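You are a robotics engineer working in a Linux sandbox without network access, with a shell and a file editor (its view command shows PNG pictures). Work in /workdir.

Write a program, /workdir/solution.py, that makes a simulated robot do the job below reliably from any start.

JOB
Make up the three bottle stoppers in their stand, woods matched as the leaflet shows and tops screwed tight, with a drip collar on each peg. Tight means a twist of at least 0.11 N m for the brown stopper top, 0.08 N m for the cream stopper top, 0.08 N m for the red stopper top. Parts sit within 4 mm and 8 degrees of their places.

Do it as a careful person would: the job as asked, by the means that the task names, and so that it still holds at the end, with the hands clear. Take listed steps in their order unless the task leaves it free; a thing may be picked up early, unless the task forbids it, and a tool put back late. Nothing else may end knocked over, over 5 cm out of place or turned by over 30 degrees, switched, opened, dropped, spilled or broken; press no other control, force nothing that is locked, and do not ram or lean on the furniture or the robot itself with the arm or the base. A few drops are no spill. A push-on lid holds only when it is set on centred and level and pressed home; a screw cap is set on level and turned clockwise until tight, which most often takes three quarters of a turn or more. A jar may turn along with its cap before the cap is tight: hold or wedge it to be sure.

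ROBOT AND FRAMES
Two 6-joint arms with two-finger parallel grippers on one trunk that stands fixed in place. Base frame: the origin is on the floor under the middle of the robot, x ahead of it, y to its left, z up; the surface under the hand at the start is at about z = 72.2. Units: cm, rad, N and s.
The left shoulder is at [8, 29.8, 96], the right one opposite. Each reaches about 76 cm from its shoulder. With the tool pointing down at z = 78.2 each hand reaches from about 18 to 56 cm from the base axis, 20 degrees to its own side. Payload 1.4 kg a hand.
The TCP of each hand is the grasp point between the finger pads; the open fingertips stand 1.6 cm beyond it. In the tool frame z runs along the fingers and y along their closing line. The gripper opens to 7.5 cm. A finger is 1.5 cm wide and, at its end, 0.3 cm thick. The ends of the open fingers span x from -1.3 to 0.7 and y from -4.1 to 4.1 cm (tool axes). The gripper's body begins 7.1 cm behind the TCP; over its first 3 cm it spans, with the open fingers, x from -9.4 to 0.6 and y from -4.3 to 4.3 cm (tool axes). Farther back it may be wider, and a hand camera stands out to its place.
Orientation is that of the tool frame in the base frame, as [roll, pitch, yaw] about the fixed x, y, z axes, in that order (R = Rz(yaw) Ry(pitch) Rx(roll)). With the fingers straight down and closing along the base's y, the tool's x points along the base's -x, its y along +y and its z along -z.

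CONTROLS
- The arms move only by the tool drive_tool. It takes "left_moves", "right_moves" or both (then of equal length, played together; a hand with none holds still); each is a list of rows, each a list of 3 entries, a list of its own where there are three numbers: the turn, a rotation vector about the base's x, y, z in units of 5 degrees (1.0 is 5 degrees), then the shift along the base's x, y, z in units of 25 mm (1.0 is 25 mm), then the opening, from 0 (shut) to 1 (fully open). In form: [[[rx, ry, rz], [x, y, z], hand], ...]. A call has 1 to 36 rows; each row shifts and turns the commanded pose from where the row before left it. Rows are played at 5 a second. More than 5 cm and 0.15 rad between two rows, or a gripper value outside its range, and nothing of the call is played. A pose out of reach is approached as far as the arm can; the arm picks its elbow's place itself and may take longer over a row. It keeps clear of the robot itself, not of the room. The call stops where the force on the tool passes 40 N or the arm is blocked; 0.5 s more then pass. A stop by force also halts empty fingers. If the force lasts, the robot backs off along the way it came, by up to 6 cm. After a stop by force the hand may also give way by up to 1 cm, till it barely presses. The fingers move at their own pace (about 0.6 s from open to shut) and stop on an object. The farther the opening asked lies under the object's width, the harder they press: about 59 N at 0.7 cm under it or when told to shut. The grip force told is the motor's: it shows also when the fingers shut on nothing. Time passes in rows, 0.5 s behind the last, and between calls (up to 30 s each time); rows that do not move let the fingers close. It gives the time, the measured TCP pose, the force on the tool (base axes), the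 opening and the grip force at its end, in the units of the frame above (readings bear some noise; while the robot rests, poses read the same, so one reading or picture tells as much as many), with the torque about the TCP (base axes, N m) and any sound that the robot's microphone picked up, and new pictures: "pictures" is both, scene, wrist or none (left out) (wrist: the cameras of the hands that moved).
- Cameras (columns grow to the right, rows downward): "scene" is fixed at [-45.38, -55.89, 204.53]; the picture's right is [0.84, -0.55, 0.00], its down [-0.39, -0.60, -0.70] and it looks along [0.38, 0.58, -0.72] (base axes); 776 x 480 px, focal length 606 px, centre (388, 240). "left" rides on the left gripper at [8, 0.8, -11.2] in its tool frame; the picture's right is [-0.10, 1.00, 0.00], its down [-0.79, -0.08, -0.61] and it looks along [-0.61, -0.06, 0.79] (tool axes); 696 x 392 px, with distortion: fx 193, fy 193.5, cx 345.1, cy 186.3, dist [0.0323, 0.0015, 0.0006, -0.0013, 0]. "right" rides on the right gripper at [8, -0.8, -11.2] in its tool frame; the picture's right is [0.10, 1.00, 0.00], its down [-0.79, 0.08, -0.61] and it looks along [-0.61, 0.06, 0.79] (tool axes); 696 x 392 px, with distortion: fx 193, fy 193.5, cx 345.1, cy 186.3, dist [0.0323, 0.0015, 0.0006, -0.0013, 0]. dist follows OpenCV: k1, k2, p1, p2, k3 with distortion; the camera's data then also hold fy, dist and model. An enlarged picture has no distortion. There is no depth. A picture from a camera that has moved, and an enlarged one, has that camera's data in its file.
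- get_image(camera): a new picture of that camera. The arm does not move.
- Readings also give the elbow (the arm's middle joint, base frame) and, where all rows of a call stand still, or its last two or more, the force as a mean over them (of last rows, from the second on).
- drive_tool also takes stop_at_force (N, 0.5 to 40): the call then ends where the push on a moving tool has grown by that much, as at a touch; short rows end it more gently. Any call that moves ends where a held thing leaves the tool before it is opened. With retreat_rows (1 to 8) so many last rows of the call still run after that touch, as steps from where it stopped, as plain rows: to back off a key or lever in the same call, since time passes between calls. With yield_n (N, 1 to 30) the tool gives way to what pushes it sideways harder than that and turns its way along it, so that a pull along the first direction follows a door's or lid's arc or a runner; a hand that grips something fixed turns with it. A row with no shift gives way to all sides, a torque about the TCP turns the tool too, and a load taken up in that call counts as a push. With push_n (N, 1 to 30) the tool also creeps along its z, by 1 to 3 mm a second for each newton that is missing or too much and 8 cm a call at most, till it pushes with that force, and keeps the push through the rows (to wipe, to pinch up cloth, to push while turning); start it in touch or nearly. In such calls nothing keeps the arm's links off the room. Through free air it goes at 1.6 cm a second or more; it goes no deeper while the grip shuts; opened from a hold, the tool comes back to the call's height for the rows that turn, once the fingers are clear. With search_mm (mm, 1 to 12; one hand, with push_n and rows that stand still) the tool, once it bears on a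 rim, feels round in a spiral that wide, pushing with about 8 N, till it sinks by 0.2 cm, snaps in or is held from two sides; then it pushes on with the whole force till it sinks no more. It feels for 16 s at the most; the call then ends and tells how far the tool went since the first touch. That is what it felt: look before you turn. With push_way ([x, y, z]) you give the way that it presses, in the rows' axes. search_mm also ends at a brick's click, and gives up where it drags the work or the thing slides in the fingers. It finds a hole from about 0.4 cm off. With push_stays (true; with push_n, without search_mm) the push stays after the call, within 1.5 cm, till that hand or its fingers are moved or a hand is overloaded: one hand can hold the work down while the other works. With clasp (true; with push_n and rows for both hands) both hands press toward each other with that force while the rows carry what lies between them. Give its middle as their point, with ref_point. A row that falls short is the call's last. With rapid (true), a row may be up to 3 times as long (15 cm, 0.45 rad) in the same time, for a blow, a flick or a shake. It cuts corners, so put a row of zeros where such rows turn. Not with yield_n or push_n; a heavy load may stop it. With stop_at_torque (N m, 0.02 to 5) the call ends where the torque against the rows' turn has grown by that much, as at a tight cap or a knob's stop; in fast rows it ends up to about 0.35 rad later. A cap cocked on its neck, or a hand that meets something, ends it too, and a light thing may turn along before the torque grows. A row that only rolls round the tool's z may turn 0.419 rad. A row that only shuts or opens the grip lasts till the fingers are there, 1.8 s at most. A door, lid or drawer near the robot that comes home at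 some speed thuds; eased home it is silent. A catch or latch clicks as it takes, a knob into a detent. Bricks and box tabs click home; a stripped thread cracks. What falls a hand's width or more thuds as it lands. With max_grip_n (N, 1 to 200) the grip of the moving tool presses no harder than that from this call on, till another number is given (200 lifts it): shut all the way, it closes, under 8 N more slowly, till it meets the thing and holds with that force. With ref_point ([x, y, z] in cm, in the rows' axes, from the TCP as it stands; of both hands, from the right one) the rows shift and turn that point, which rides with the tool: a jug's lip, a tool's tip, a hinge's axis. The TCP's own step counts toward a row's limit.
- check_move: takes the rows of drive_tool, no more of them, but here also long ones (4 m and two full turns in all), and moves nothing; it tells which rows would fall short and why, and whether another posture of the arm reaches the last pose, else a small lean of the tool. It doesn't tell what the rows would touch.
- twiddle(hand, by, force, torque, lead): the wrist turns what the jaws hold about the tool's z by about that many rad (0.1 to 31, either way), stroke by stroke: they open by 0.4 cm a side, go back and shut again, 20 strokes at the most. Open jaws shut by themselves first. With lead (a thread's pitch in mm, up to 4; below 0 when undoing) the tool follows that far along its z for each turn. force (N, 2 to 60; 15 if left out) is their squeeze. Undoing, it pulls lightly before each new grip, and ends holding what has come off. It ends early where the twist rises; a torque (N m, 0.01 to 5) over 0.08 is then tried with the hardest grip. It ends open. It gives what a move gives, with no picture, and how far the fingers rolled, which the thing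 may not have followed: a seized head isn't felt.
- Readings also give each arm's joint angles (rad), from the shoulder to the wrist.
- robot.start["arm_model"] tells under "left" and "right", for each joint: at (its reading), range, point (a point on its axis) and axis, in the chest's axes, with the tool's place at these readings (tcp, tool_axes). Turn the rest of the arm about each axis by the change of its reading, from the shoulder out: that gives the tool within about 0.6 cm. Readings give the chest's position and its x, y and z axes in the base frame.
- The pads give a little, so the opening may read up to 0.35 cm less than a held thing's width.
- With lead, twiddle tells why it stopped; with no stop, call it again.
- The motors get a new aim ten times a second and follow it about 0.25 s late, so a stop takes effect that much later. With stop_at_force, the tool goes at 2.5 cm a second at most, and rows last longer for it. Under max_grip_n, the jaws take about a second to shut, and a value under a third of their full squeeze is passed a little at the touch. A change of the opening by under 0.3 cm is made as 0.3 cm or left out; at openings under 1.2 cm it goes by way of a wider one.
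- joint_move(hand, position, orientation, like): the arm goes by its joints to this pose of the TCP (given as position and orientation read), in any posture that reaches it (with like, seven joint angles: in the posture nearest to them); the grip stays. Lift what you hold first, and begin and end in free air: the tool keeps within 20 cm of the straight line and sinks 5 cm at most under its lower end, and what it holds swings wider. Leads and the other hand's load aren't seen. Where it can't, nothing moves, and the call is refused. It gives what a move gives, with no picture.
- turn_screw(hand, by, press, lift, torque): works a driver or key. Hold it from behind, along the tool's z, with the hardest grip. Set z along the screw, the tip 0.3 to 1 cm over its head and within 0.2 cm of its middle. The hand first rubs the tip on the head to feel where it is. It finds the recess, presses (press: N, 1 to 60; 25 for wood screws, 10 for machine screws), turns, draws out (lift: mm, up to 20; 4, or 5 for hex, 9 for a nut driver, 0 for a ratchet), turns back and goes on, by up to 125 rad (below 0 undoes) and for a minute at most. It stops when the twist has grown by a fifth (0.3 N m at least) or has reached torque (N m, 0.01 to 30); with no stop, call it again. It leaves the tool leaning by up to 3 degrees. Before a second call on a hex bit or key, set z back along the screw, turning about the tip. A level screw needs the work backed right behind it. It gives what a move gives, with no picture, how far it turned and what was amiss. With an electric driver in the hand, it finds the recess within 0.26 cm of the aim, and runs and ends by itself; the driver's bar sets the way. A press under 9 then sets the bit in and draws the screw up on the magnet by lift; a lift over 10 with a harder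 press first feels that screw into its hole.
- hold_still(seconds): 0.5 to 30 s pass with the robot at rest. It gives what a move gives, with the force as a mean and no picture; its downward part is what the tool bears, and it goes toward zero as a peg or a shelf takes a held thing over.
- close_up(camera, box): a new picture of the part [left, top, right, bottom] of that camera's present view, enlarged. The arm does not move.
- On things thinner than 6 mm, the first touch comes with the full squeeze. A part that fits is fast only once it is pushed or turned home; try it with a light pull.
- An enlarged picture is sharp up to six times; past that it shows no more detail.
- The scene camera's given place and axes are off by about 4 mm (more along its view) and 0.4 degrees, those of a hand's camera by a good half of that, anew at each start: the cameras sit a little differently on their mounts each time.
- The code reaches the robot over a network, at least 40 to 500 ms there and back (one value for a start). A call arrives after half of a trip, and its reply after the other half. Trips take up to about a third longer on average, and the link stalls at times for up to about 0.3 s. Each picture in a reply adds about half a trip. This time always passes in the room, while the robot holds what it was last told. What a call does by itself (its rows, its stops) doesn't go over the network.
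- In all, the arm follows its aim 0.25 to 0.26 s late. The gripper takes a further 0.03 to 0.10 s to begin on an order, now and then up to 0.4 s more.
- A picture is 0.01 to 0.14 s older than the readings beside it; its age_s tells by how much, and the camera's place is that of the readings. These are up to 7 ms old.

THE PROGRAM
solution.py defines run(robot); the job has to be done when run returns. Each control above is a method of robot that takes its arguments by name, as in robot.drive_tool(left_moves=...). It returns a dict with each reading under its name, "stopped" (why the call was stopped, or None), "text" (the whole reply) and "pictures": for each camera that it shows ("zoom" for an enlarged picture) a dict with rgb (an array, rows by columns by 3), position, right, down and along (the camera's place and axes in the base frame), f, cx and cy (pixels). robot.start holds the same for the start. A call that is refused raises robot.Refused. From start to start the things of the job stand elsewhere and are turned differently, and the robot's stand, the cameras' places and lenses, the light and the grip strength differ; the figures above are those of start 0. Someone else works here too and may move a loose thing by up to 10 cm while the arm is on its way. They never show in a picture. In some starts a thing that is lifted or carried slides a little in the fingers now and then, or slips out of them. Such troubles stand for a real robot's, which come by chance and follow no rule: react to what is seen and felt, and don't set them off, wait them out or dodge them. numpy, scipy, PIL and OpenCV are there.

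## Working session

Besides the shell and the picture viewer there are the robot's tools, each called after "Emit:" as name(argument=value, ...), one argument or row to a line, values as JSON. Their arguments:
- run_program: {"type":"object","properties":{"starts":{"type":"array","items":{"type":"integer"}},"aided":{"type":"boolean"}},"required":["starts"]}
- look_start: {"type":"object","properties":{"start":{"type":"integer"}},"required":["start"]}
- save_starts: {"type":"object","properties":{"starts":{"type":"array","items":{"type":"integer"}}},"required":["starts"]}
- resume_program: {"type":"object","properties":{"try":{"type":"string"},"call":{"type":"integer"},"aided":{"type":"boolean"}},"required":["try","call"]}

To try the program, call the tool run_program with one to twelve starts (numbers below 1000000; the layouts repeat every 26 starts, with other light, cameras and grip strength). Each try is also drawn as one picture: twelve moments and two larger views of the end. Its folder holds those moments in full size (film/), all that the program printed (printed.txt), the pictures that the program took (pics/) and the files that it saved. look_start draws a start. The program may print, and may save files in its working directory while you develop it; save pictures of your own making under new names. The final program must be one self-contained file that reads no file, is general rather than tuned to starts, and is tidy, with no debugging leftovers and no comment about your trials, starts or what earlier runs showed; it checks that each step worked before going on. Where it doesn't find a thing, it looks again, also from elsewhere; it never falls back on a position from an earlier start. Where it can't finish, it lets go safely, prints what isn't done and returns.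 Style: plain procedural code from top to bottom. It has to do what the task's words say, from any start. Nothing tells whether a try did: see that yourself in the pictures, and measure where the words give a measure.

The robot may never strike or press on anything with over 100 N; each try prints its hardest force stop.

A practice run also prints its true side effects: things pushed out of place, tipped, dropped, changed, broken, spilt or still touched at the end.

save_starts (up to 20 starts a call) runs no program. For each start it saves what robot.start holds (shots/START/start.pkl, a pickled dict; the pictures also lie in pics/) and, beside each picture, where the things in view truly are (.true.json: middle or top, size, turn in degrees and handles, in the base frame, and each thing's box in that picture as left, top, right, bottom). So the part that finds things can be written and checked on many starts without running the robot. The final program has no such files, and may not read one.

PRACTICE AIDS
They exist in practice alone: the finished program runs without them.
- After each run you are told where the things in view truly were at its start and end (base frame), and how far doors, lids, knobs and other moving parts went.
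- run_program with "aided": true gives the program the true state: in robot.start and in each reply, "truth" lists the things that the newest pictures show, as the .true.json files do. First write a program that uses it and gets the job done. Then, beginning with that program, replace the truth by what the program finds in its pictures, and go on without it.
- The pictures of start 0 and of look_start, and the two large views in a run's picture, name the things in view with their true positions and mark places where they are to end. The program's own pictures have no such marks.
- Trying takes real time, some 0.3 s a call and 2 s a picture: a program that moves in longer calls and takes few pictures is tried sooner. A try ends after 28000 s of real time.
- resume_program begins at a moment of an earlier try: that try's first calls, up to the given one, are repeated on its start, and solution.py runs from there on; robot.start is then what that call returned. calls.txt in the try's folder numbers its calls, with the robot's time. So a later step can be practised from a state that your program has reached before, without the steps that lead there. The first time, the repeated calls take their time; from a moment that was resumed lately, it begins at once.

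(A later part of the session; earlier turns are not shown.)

View /workdir/v/a.png

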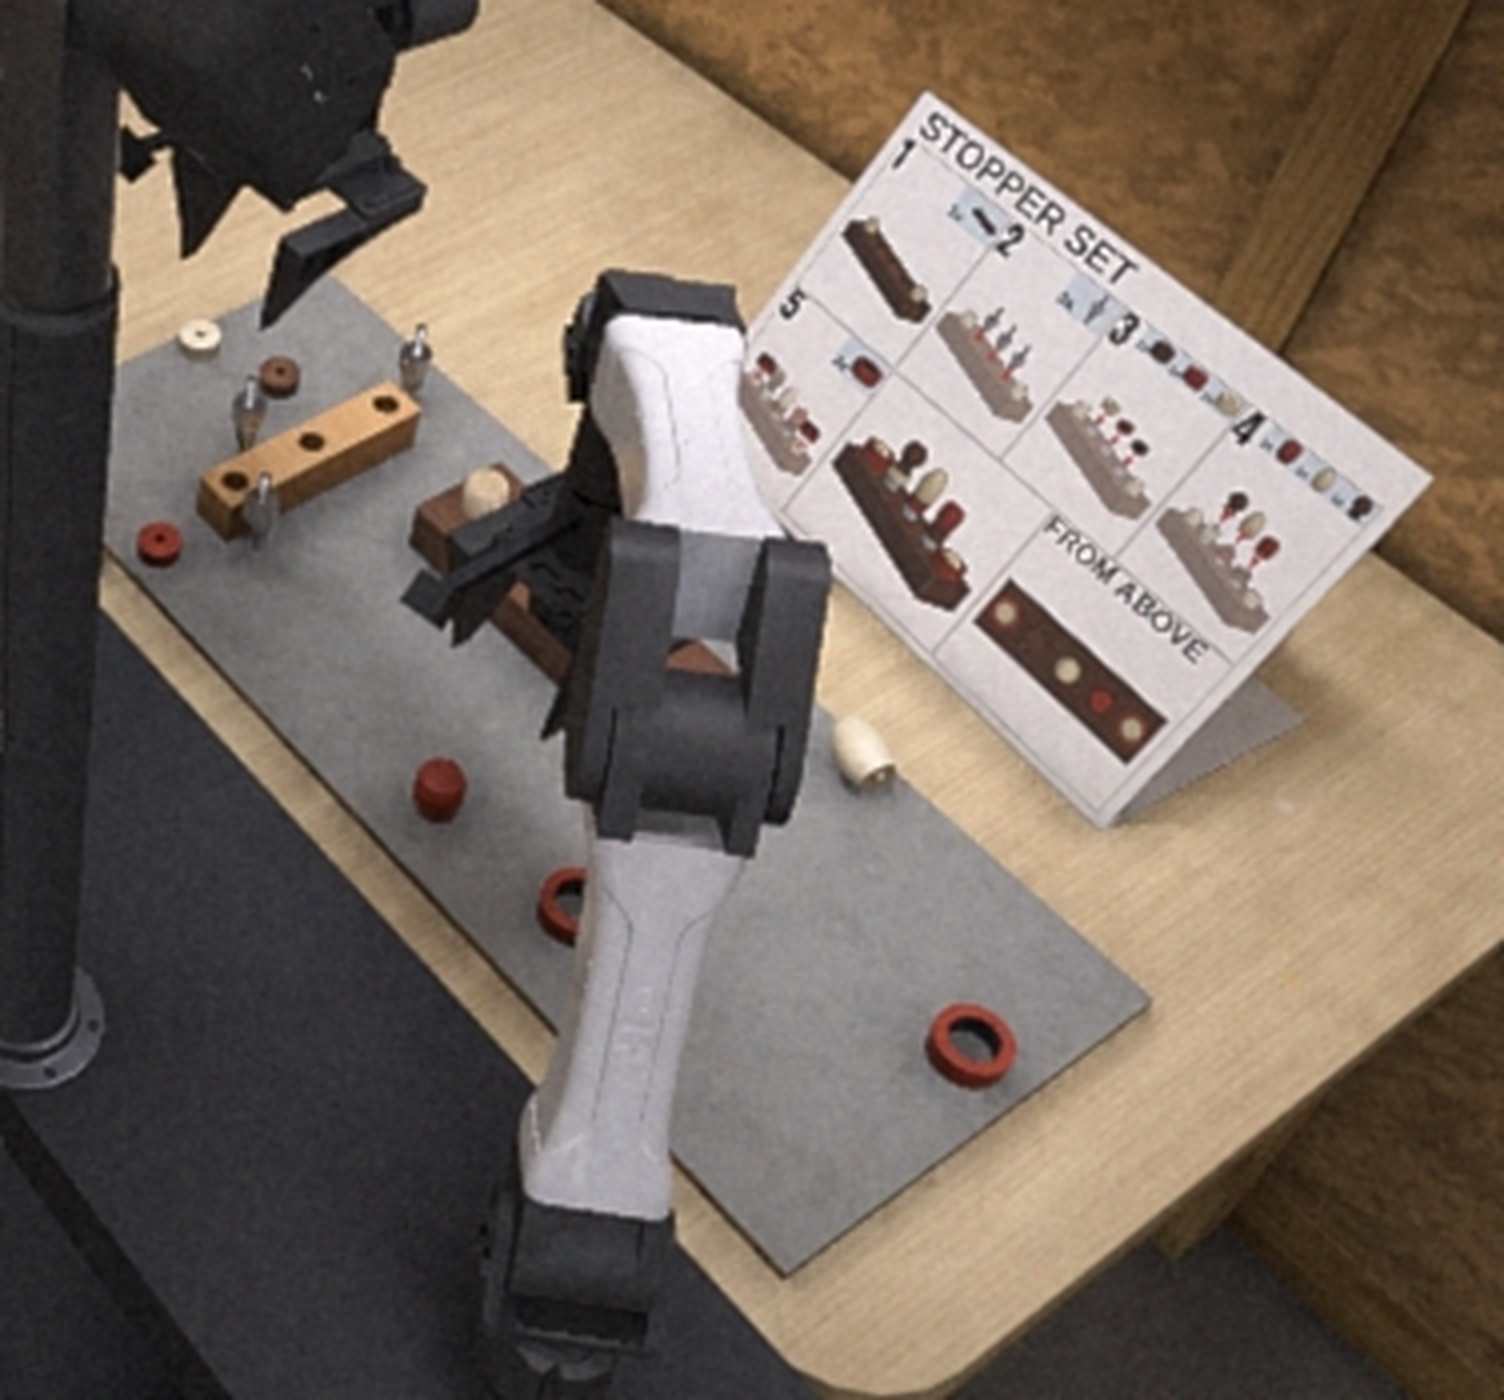

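```bash
cd /workdir; python3 -c "
from PIL import Image, ImageDraw
for g in range(3):
    W=Image.new('RGB',(3*640,3*480))
    for i in range(9):
        s=g*9+i
        if s>25: break
        im=Image.open(f'/workdir/shots/{s}/pics/000_scene.png').crop((296,120,776,480)).resize((640,480),Image.LANCZOS)
        ImageDraw.Draw(im).text((5,5),str(s),fill='yellow')
        W.paste(im,((i%3)*640,(i//3)*480))
    W.save(f'/workdir/v/sc{g}.png')
"; for s in 0 1 2 3 8 13 25; do cat shots/$s/pics/000_scene.json; echo; cat shots/$s/pics/000_left.json; echo; done
```

```text
{"position": [-45.38, -55.89, 204.53], "right": [0.8369, -0.5473, 0.0], "down": [-0.3932, -0.6014, -0.6955], "along": [0.3807, 0.5821, -0.7185], "f": 606.3, "cx": 388.0, "cy": 240.0, "age_s": 0.08}
{"position": [20.96, 28.08, 114.16], "right": [0.098, 0.9952, 0.0008], "down": [0.7595, -0.0753, 0.6461], "along": [0.643, -0.0627, -0.7632], "f": 193.0, "cx": 345.1, "cy": 186.3, "fy": 193.5, "dist": [0.0323, 0.0015, 0.0006, -0.0013, 0], "model": "radial", "age_s": 0.085}
{"position": [-8.2, -31.41, 189.4], "right": [0.875, -0.4842, 0.0], "down": [-0.3652, -0.6599, -0.6566], "along": [0.3179, 0.5745, -0.7542], "f": 426.8, "cx": 388.0, "cy": 240.0, "age_s": 0.065}
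{"position": [16.76, 49.28, 109.99], "right": [0.0959, 0.9953, 0.0139], "down": [0.7866, -0.0843, 0.6117], "along": [0.6099, -0.0478, -0.791], "f": 193.0, "cx": 345.1, "cy": 186.3, "fy": 193.5, "dist": [0.0323, 0.0015, 0.0006, -0.0013, 0], "model": "radial", "age_s": 0.042}
{"position": [-17.06, -115.44, 139.41], "right": [0.9453, -0.3263, 0.0], "down": [-0.1249, -0.3618, -0.9239], "along": [0.3015, 0.8733, -0.3827], "f": 659.4, "cx": 388.0, "cy": 240.0, "age_s": 0.097}
{"position": [23.21, 13.05, 107.8], "right": [0.0954, 0.9954, 0.0013], "down": [0.7848, -0.076, 0.6151], "along": [0.6124, -0.0577, -0.7885], "f": 193.0, "cx": 345.1, "cy": 186.3, "fy": 193.5, "dist": [0.0323, 0.0015, 0.0006, -0.0013, 0], "model": "radial", "age_s": 0.016}
{"position": [-60.27, -52.78, 143.24], "right": [0.7109, -0.7033, 0.0], "down": [-0.3311, -0.3347, -0.8823], "along": [0.6205, 0.6272, -0.4708], "f": 423.5, "cx": 388.0, "cy": 240.0, "age_s": 0.027}
{"position": [17.19, 48.09, 107.74], "right": [0.0977, 0.9951, 0.0106], "down": [0.7887, -0.0839, 0.609], "along": [0.607, -0.0511, -0.7931], "f": 193.0, "cx": 345.1, "cy": 186.3, "fy": 193.5, "dist": [0.0323, 0.0015, 0.0006, -0.0013, 0], "model": "radial", "age_s": 0.038}
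{"position": [-20.67, -69.42, 215.05], "right": [0.8931, -0.4498, 0.0], "down": [-0.3349, -0.6651, -0.6674], "along": [0.3002, 0.5961, -0.7447], "f": 476.0, "cx": 388.0, "cy": 240.0, "age_s": 0.032}
{"position": [17.78, 47.06, 113.41], "right": [0.0952, 0.9954, 0.0114], "down": [0.7854, -0.0821, 0.6135], "along": [0.6116, -0.0494, -0.7896], "f": 193.0, "cx": 345.1, "cy": 186.3, "fy": 193.5, "dist": [0.0323, 0.0015, 0.0006, -0.0013, 0], "model": "radial", "age_s": 0.02}
{"position": [-43.07, -114.63, 212.19], "right": [0.914, -0.4056, 0.0], "down": [-0.253, -0.57, -0.7817], "along": [0.3171, 0.7145, -0.6236], "f": 659.4, "cx": 388.0, "cy": 240.0, "age_s": 0.111}
{"position": [15.8, 50.09, 107.78], "right": [0.0964, 0.9953, 0.0088], "down": [0.7885, -0.0818, 0.6096], "along": [0.6074, -0.0518, -0.7926], "f": 193.0, "cx": 345.1, "cy": 186.3, "fy": 193.5, "dist": [0.0323, 0.0015, 0.0006, -0.0013, 0], "model": "radial", "age_s": 0.106}
{"position": [-20.19, -114.07, 126.33], "right": [0.9188, -0.3947, 0.0], "down": [-0.1228, -0.2858, -0.9504], "along": [0.3752, 0.8732, -0.311], "f": 659.4, "cx": 388.0, "cy": 240.0, "age_s": 0.063}
{"position": [17.27, 47.95, 109.88], "right": [0.0989, 0.9951, 0.0054], "down": [0.7845, -0.0813, 0.6148], "along": [0.6122, -0.0565, -0.7887], "f": 193.0, "cx": 345.1, "cy": 186.3, "fy": 193.5, "dist": [0.0323, 0.0015, 0.0006, -0.0013, 0], "model": "radial", "age_s": 0.037}
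```

View /workdir/v/sc0.png

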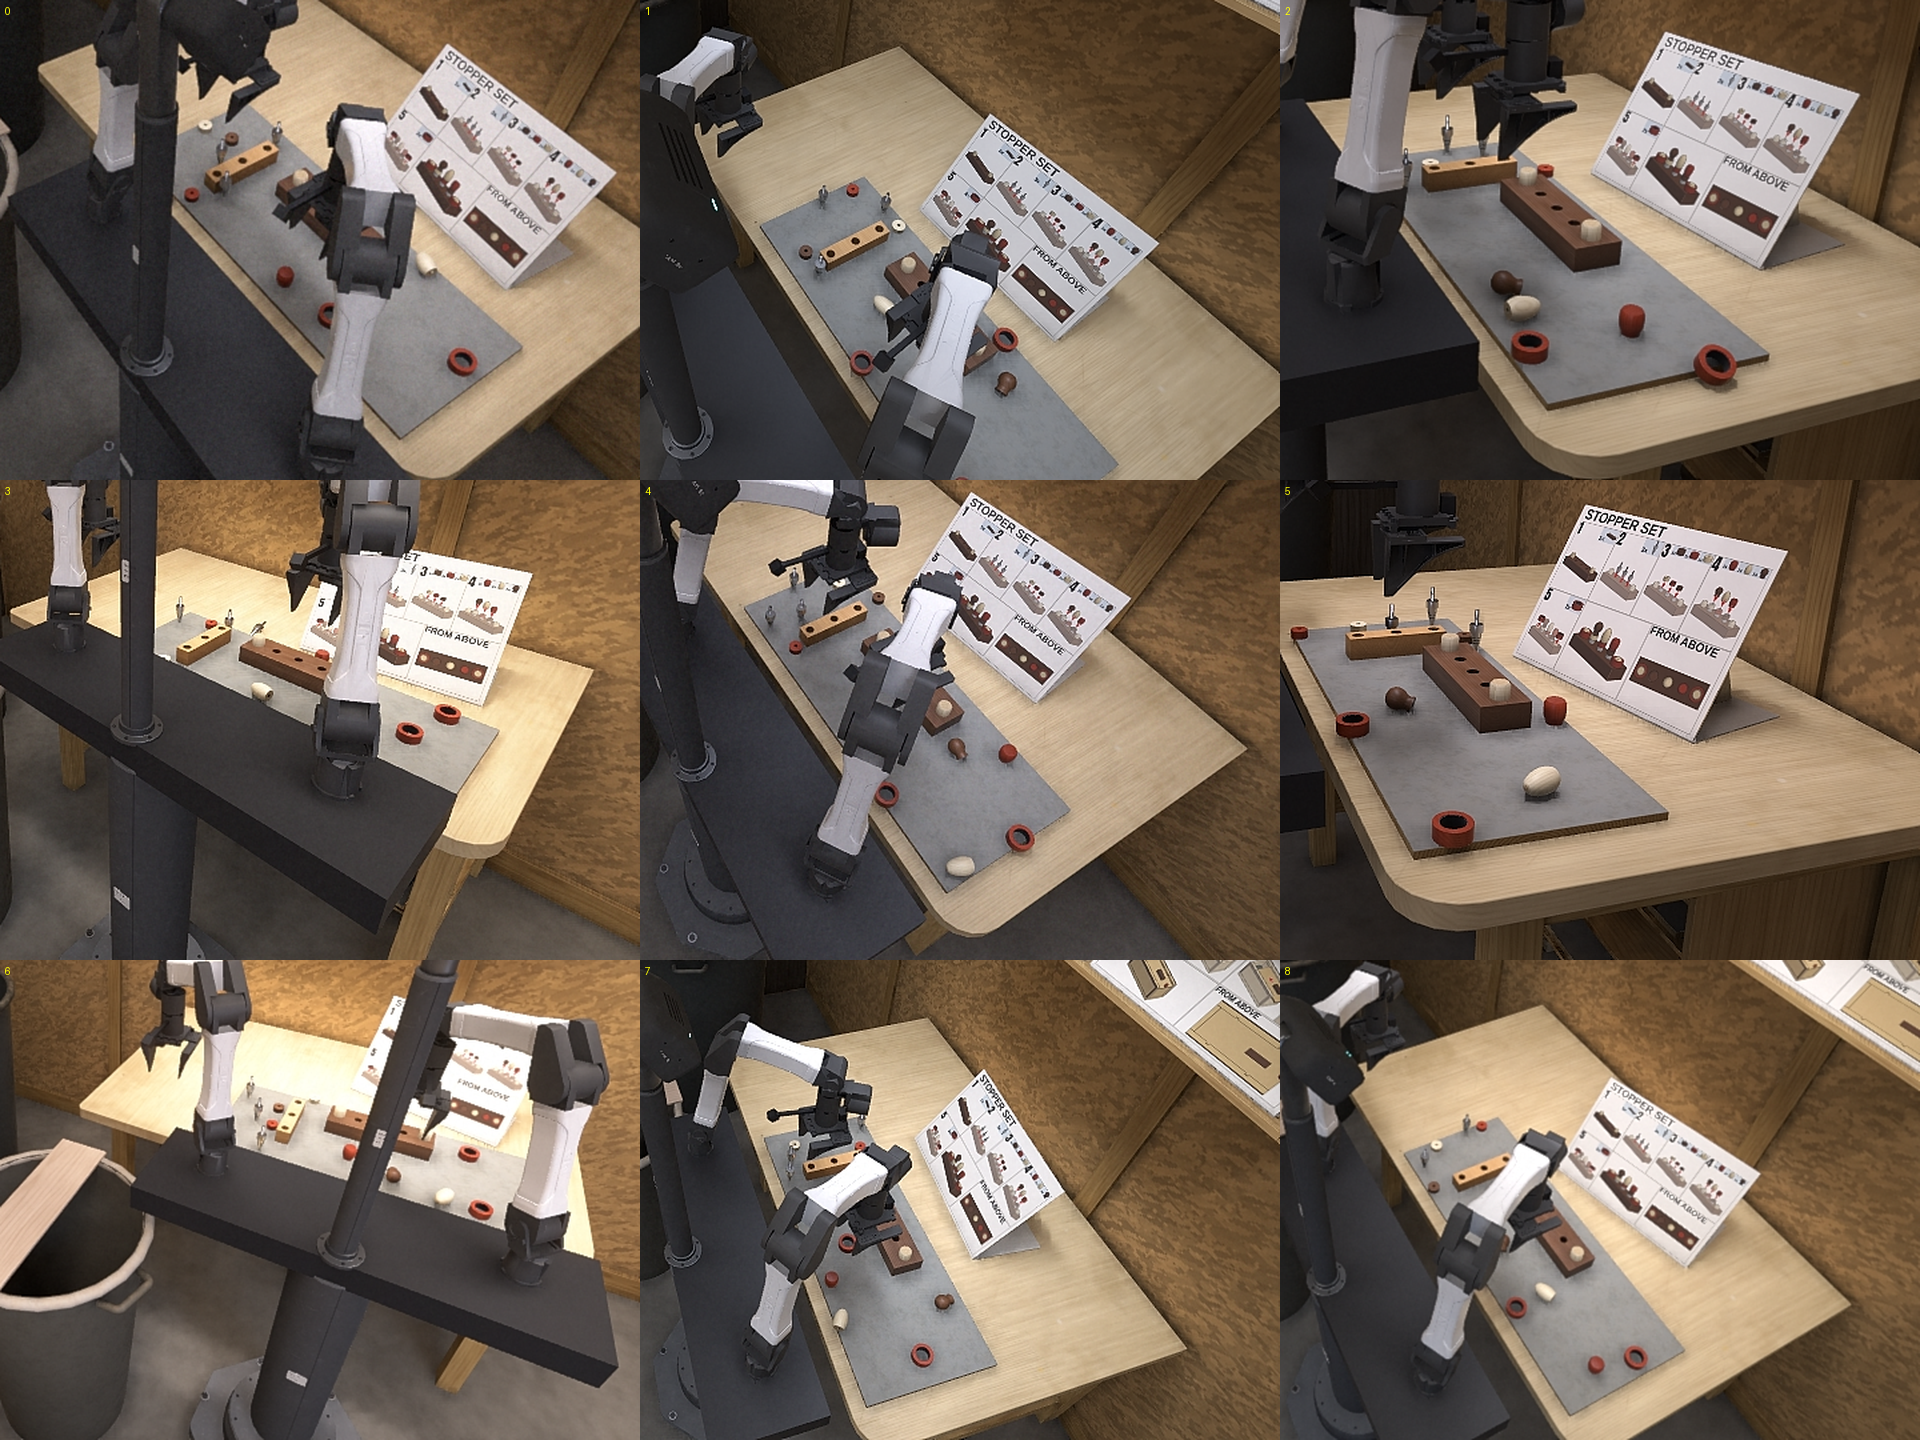

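View /workdir/v/sc1.png

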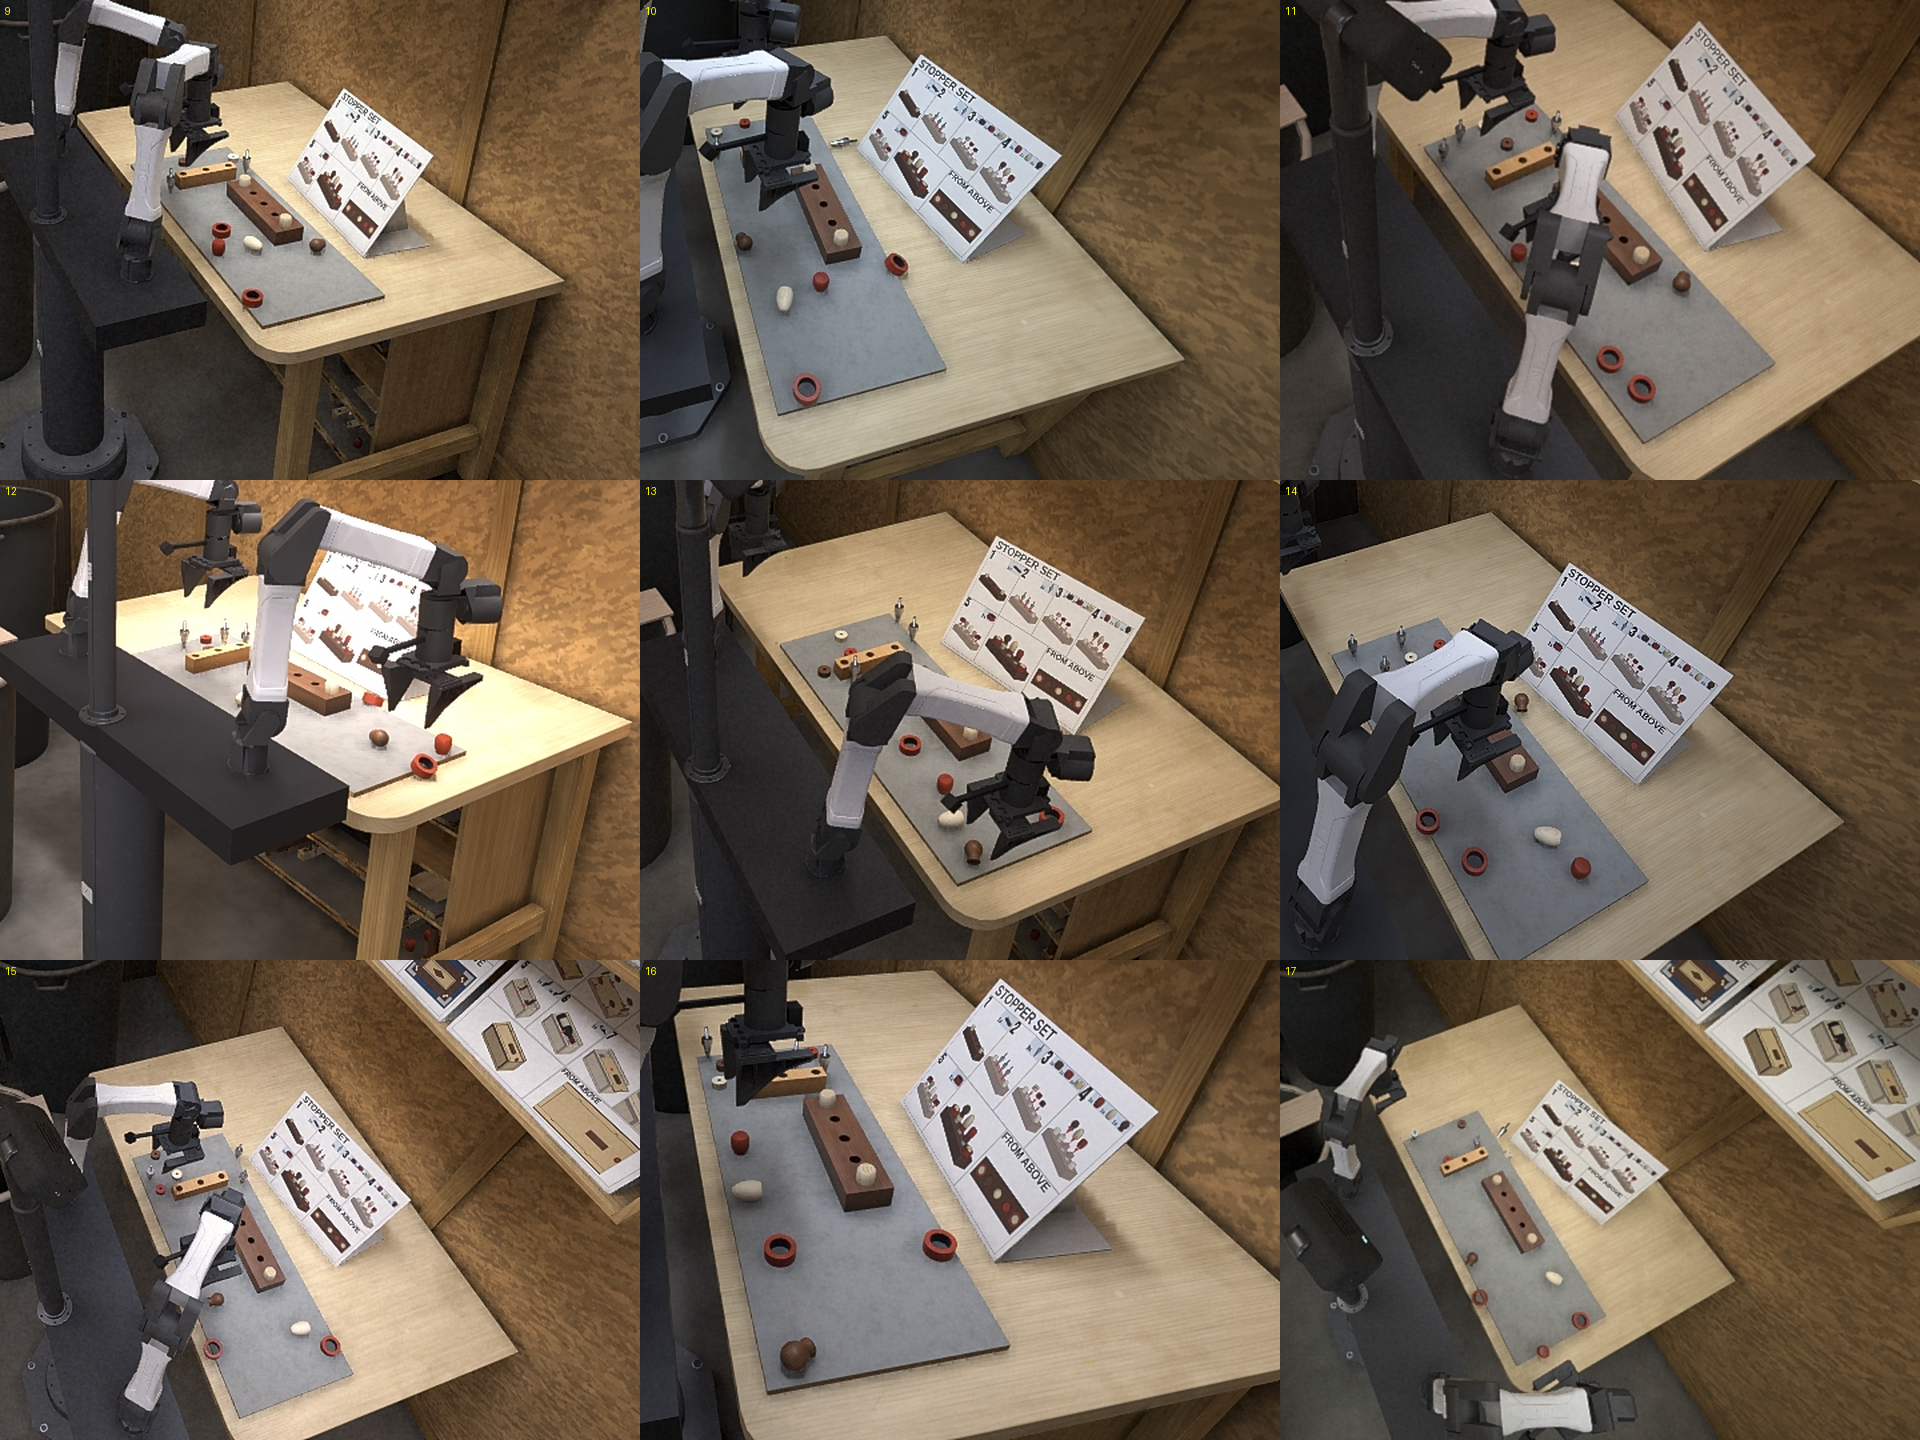

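```bash
cd /workdir; cat > solution.py <<'EOF'
import numpy as np
from PIL import Image
def proj(p, X):
    d = np.array(X) - p['position']
    return p['cx'] + p['f']*d@p['right']/(d@p['along']), p['cy'] + p['f']*d@p['down']/(d@p['along'])
def run(robot):
    s = robot.start
    print([m for m in dir(robot) if not m.startswith('_')])
    print(s['truth'])
    p = s['pictures']['scene']
    def cu(cam, box, name):
        r = robot.close_up(camera=cam, box=[int(b) for b in box])
        z = r['pictures']['zoom']
        print(name, r['text'], {k:(v if k!='rgb' else v.shape) for k,v in z.items()}, r.keys())
        Image.fromarray(z['rgb']).save(name+'.png')
    cu('scene', [470,130,690,330], 'leaf')
    cu('scene', [520,160,620,240], 'leaf2')
    cu('scene', [570,180,680,260], 'leaf3')
    cu('scene', [480,205,610,305], 'leaf4')
    for t in s['truth'] if isinstance(s['truth'], list) else s['truth']['things']:
        u, v = proj(p, t['centre'])
        if 'board' in t['name']: continue
        w = 22 if 'stand' not in t['name'] else 60
        cu('scene', [u-w, v-w, u+w, v+w], 'z_'+t['name'].replace(' ','_')+str(int(u)))
    cu('left', [290,160,406,225], 'l1')
    cu('left', [0,0,696,392], 'l2')
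    cu('left', [100,100,300,300], 'l3')
EOF
```

```text
(no output)
```

Emit:
run_program(
  starts=[5],
  aided=true,
)

```text
start 5: the program ran to its end; ended at 8 s after 19 calls; force stops 0; side effects: none; picture: runs/004_start5/film.png
truly, at the start (base frame, cm): steel stopper cone middle [56.6, 18.6, 77.3], turned 104.0 degrees; cream spacer ring middle [38.9, 35.2, 74.2], turned 58.0 degrees; steel stopper cone middle [53.7, 35.0, 77.3], turned 63.0 degrees; red spacer ring middle [27.4, 34.8, 74.2], turned -54.0 degrees; steel stopper cone middle [42.9, 25.9, 77.3], turned 171.0 degrees; brown spacer ring middle [56.4, 23.9, 74.2], turned 175.0 degrees; wide drip collar middle [31.6, -39.4, 74.4], turned -85.0 degrees; wide drip collar middle [27.3, -8.8, 74.4], turned 179.0 degrees; brown stopper top middle [35.9, -3.2, 75.1], turned 10.0 degrees; cream stopper top middle [45.1, -33.0, 75.1], turned 113.0 degrees; red stopper top middle [56.6, -13.6, 75.2], turned 156.0 degrees; stopper parts board middle [42.5, -1.0, 74.8], turned -90.0 degrees; walnut stopper stand middle [48.5, -1.0, 76.7], turned -90.0 degrees
truly, at the end (base frame, cm): steel stopper cone middle [56.6, 18.6, 77.3], turned 104.0 degrees; cream spacer ring middle [38.9, 35.2, 74.2], turned 58.0 degrees; steel stopper cone middle [53.7, 35.0, 77.3], turned 63.0 degrees; red spacer ring middle [27.4, 34.8, 74.2], turned -54.0 degrees; steel stopper cone middle [42.9, 25.9, 77.3], turned 171.0 degrees; brown spacer ring middle [56.4, 23.9, 74.2], turned 175.0 degrees; wide drip collar middle [31.6, -39.4, 74.4], turned -85.0 degrees; wide drip collar middle [27.3, -8.8, 74.4], turned 179.0 degrees; brown stopper top middle [35.9, -3.2, 75.1], turned 10.0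 degrees; cream stopper top middle [45.1, -33.0, 75.1], turned 113.0 degrees; red stopper top middle [56.6, -13.6, 75.2], turned 156.0 degrees; stopper parts board middle [42.5, -1.0, 74.8], turned -90.0 degrees; walnut stopper stand middle [48.5, -1.0, 76.7], turned -90.0 degrees
topper_top492 10.91 times; it has an f, cx and cy of its own {'position': array([   0.72, -121.06,  126.18]), 'right': array([ 0.9577, -0.2878,  0.    ]), 'down': array([-0.0929, -0.309 , -0.9465]), 'along': array([ 0.2724,  0.9065, -0.3227]), 'f': 7193.4, 'cx': -746.5, 'cy': -883.6, 'age_s': 0.118, 'rgb': (480, 776, 3)} dict_keys(['stopped', 'text', '10.91 times; it has an f, cx and cy of its own', 'truth', 'pictures'])
z_red_stopper_top503 10.91 times; it has an f, cx and cy of its own {'position': array([   0.72, -121.06,  126.18]), 'right': array([ 0.9577, -0.2878,  0.    ]), 'down': array([-0.0929, -0.309 , -0.9465]), 'along': array([ 0.2724,  0.9065, -0.3227]), 'f': 7193.4, 'cx': -866.5, 'cy': -305.5, 'age_s': 0.083, 'rgb': (480, 776, 3)} dict_keys(['stopped', 'text', '10.91 times; it has an f, cx and cy of its own', 'truth', 'pictures'])
z_walnut_stopper_stand441 4.00 times; it has an f, cx and cy of its own {'position': array([   0.72, -121.06,  126.18]), 'right': array([ 0.9577, -0.2878,  0.    ]), 'down': array([-0.0929, -0.309 , -0.9465]), 'along': array([ 0.2724,  0.9065, -0.3227]), 'f': 2637.6, 'cx': 176.0, 'cy': 140.0, 'age_s': 0.067, 'rgb': (480, 776, 3)} dict_keys(['stopped', 'text', '4.00 times; it has an f, cx and cy of its own', 'truth', 'pictures'])
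l1 6.01 times; it has an f, cx and cy of its own {'position': array([ 17.13,  48.26, 107.64]), 'right': array([0.0988, 0.995 , 0.0143]), 'down': array([ 0.7859, -0.0868,  0.6122]), 'along': array([ 0.6104, -0.0493, -0.7906]), 'f': 1159.7, 'cx': 330.3, 'cy': 157.7, 'age_s': 0.053, 'rgb': (390, 696, 3)} dict_keys(['stopped', 'text', '6.01 times; it has an f, cx and cy of its own', 'truth', 'pictures'])
l2 1.03 times; it has an f, cx and cy of its own {'position': array([ 17.13,  48.26, 107.64]), 'right': array([0.0988, 0.995 , 0.0143]), 'down': array([ 0.7859, -0.0868,  0.6122]), 'along': array([ 0.6104, -0.0493, -0.7906]), 'f': 198.6, 'cx': 344.1, 'cy': 185.9, 'age_s': 0.047, 'rgb': (390, 696, 3)} dict_keys(['stopped', 'text', '1.03 times; it has an f, cx and cy of its own', 'truth', 'pictures'])
l3 1.98 times; it has an f, cx and cy of its own {'position': array([ 17.13,  48.26, 107.64]), 'right': array([0.0988, 0.995 , 0.0143]), 'down': array([ 0.7859, -0.0868,  0.6122]), 'along': array([ 0.6104, -0.0493, -0.7906]), 'f': 381.3, 'cx': 621.3, 'cy': 168.6, 'age_s': 0.045, 'rgb': (390, 696, 3)} dict_keys(['stopped', 'text', '1.98 times; it has an f, cx and cy of its own', 'truth', 'pictures'])
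```

```bash
cd /workdir/runs/004_start5; ls . pics film; cat calls.txt | head -5; head -c 1500 printed.txt; python3 -c "
from PIL import Image
import glob
W=Image.new('RGB',(1552,960))
for i,n in enumerate(['leaf','leaf2','leaf3','leaf4']):
    W.paste(Image.open(n+'.png'),((i%2)*776,(i//2)*480))
W.save('/workdir/v/a.png')
W=Image.new('RGB',(4*480,3*480))
for i,n in enumerate(sorted(glob.glob('z_*'))):
    W.paste(Image.open(n).crop((148,0,628,480)),((i%4)*480,(i//4)*480))
W.save('/workdir/v/b.png')
"
```

```text
.:
calls.txt
film
film.png
l1.png
l2.png
l3.png
leaf.png
leaf2.png
leaf3.png
leaf4.png
pics
printed.txt
solution.py
z_brown_spacer_ring434.png
z_brown_stopper_top386.png
z_cream_spacer_ring355.png
z_cream_stopper_top492.png
z_red_spacer_ring311.png
z_red_stopper_top503.png
z_steel_stopper_cone380.png
z_steel_stopper_cone410.png
z_steel_stopper_cone443.png
z_walnut_stopper_stand441.png
z_wide_drip_collar352.png
z_wide_drip_collar428.png

film:
00_0s.png
01_0s.png
02_0s.png
03_5s.png
04_5s.png
05_5s.png
06_5s.png
07_5s.png
08_5s.png
09_8s.png
10_8s.png
11_8s.png

pics:
000_left.json
000_left.png
000_right.json
000_right.png
000_scene.json
000_scene.png
001_zoom.json
001_zoom.png
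002_zoom.json
002_zoom.png
003_zoom.json
003_zoom.png
004_zoom.json
004_zoom.png
005_zoom.json
005_zoom.png
006_zoom.json
006_zoom.png
007_zoom.json
007_zoom.png
008_zoom.json
008_zoom.png
009_zoom.json
009_zoom.png
010_zoom.json
010_zoom.png
011_zoom.json
011_zoom.png
012_zoom.json
012_zoom.png
013_zoom.json
013_zoom.png
015_zoom.json
015_zoom.png
016_zoom.json
016_zoom.png
017_zoom.json
017_zoom.png
018_zoom.json
018_zoom.png
019_zoom.json
019_zoom.png
020_zoom.json
020_zoom.png
1 0.1 s close_up
2 0.5 s close_up
3 0.8 s close_up
4 1.3 s close_up
5 1.7 s close_up
['Refused', 'start']
[{'name': 'steel stopper cone', 'centre': [56.6, 18.6, 77.3], 'size': [2.5, 2.5, 7.9], 'yaw': 104.0, 'tilt': 0, 'foot_top_z': [73.4, 81.3]}, {'name': 'cream spacer ring', 'centre': [38.9, 35.2, 74.2], 'size': [3.2, 3.0, 1.6], 'yaw': 58.0, 'tilt': 0, 'foot_top_z': [73.4, 75.0]}, {'name': 'steel stopper cone', 'centre': [53.7, 35.0, 77.3], 'size': [2.5, 2.5, 7.9], 'yaw': 63.0, 'tilt': 0, 'foot_top_z': [73.4, 81.3]}, {'name': 'red spacer ring', 'centre': [27.4, 34.8, 74.2], 'size': [3.2, 3.0, 1.6], 'yaw': -54.0, 'tilt': 0, 'foot_top_z': [73.4, 75.0]}, {'name': 'steel stopper cone', 'centre': [42.9, 25.9, 77.3], 'size': [2.5, 2.5, 7.9], 'yaw': 171.0, 'tilt': 0, 'foot_top_z': [73.4, 81.3]}, {'name': 'brown spacer ring', 'centre': [56.4, 23.9, 74.2], 'size': [3.2, 3.0, 1.6], 'yaw': 175.0, 'tilt': 0, 'foot_top_z': [73.4, 75.0]}, {'name': 'wide drip collar', 'centre': [31.6, -39.4, 74.4], 'size': [4.8, 4.8, 2.0], 'yaw': -85.0, 'tilt': 0, 'foot_top_z': [73.4, 75.4]}, {'name': 'wide drip collar', 'centre': [27.3, -8.8, 74.4], 'size': [4.8, 4.8, 2.0], 'yaw': 179.0, 'tilt': 0, 'foot_top_z': [73.4, 75.4]}, {'name': 'brown stopper top', 'centre': [35.9, -3.2, 75.1], 'size': [3.6, 3.6, 4.4], 'yaw': 10.0,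 'tilt': 73, 'foot_top_z': [72.3, 77.8]}, {'name': 'cream stopper top', 'centre': [45.1, -33.0, 75.1], 'size': [3.4, 3.4, 4.9], 'yaw': 113.0, 'tilt': 90, 'foot_top_z': [73.0, 77.1]}, {'name': 'red stopper top', 'centre': [56.6, -13.6, 75.2], 'size': [3.4, 3.4, 3.7], 'yaw
```

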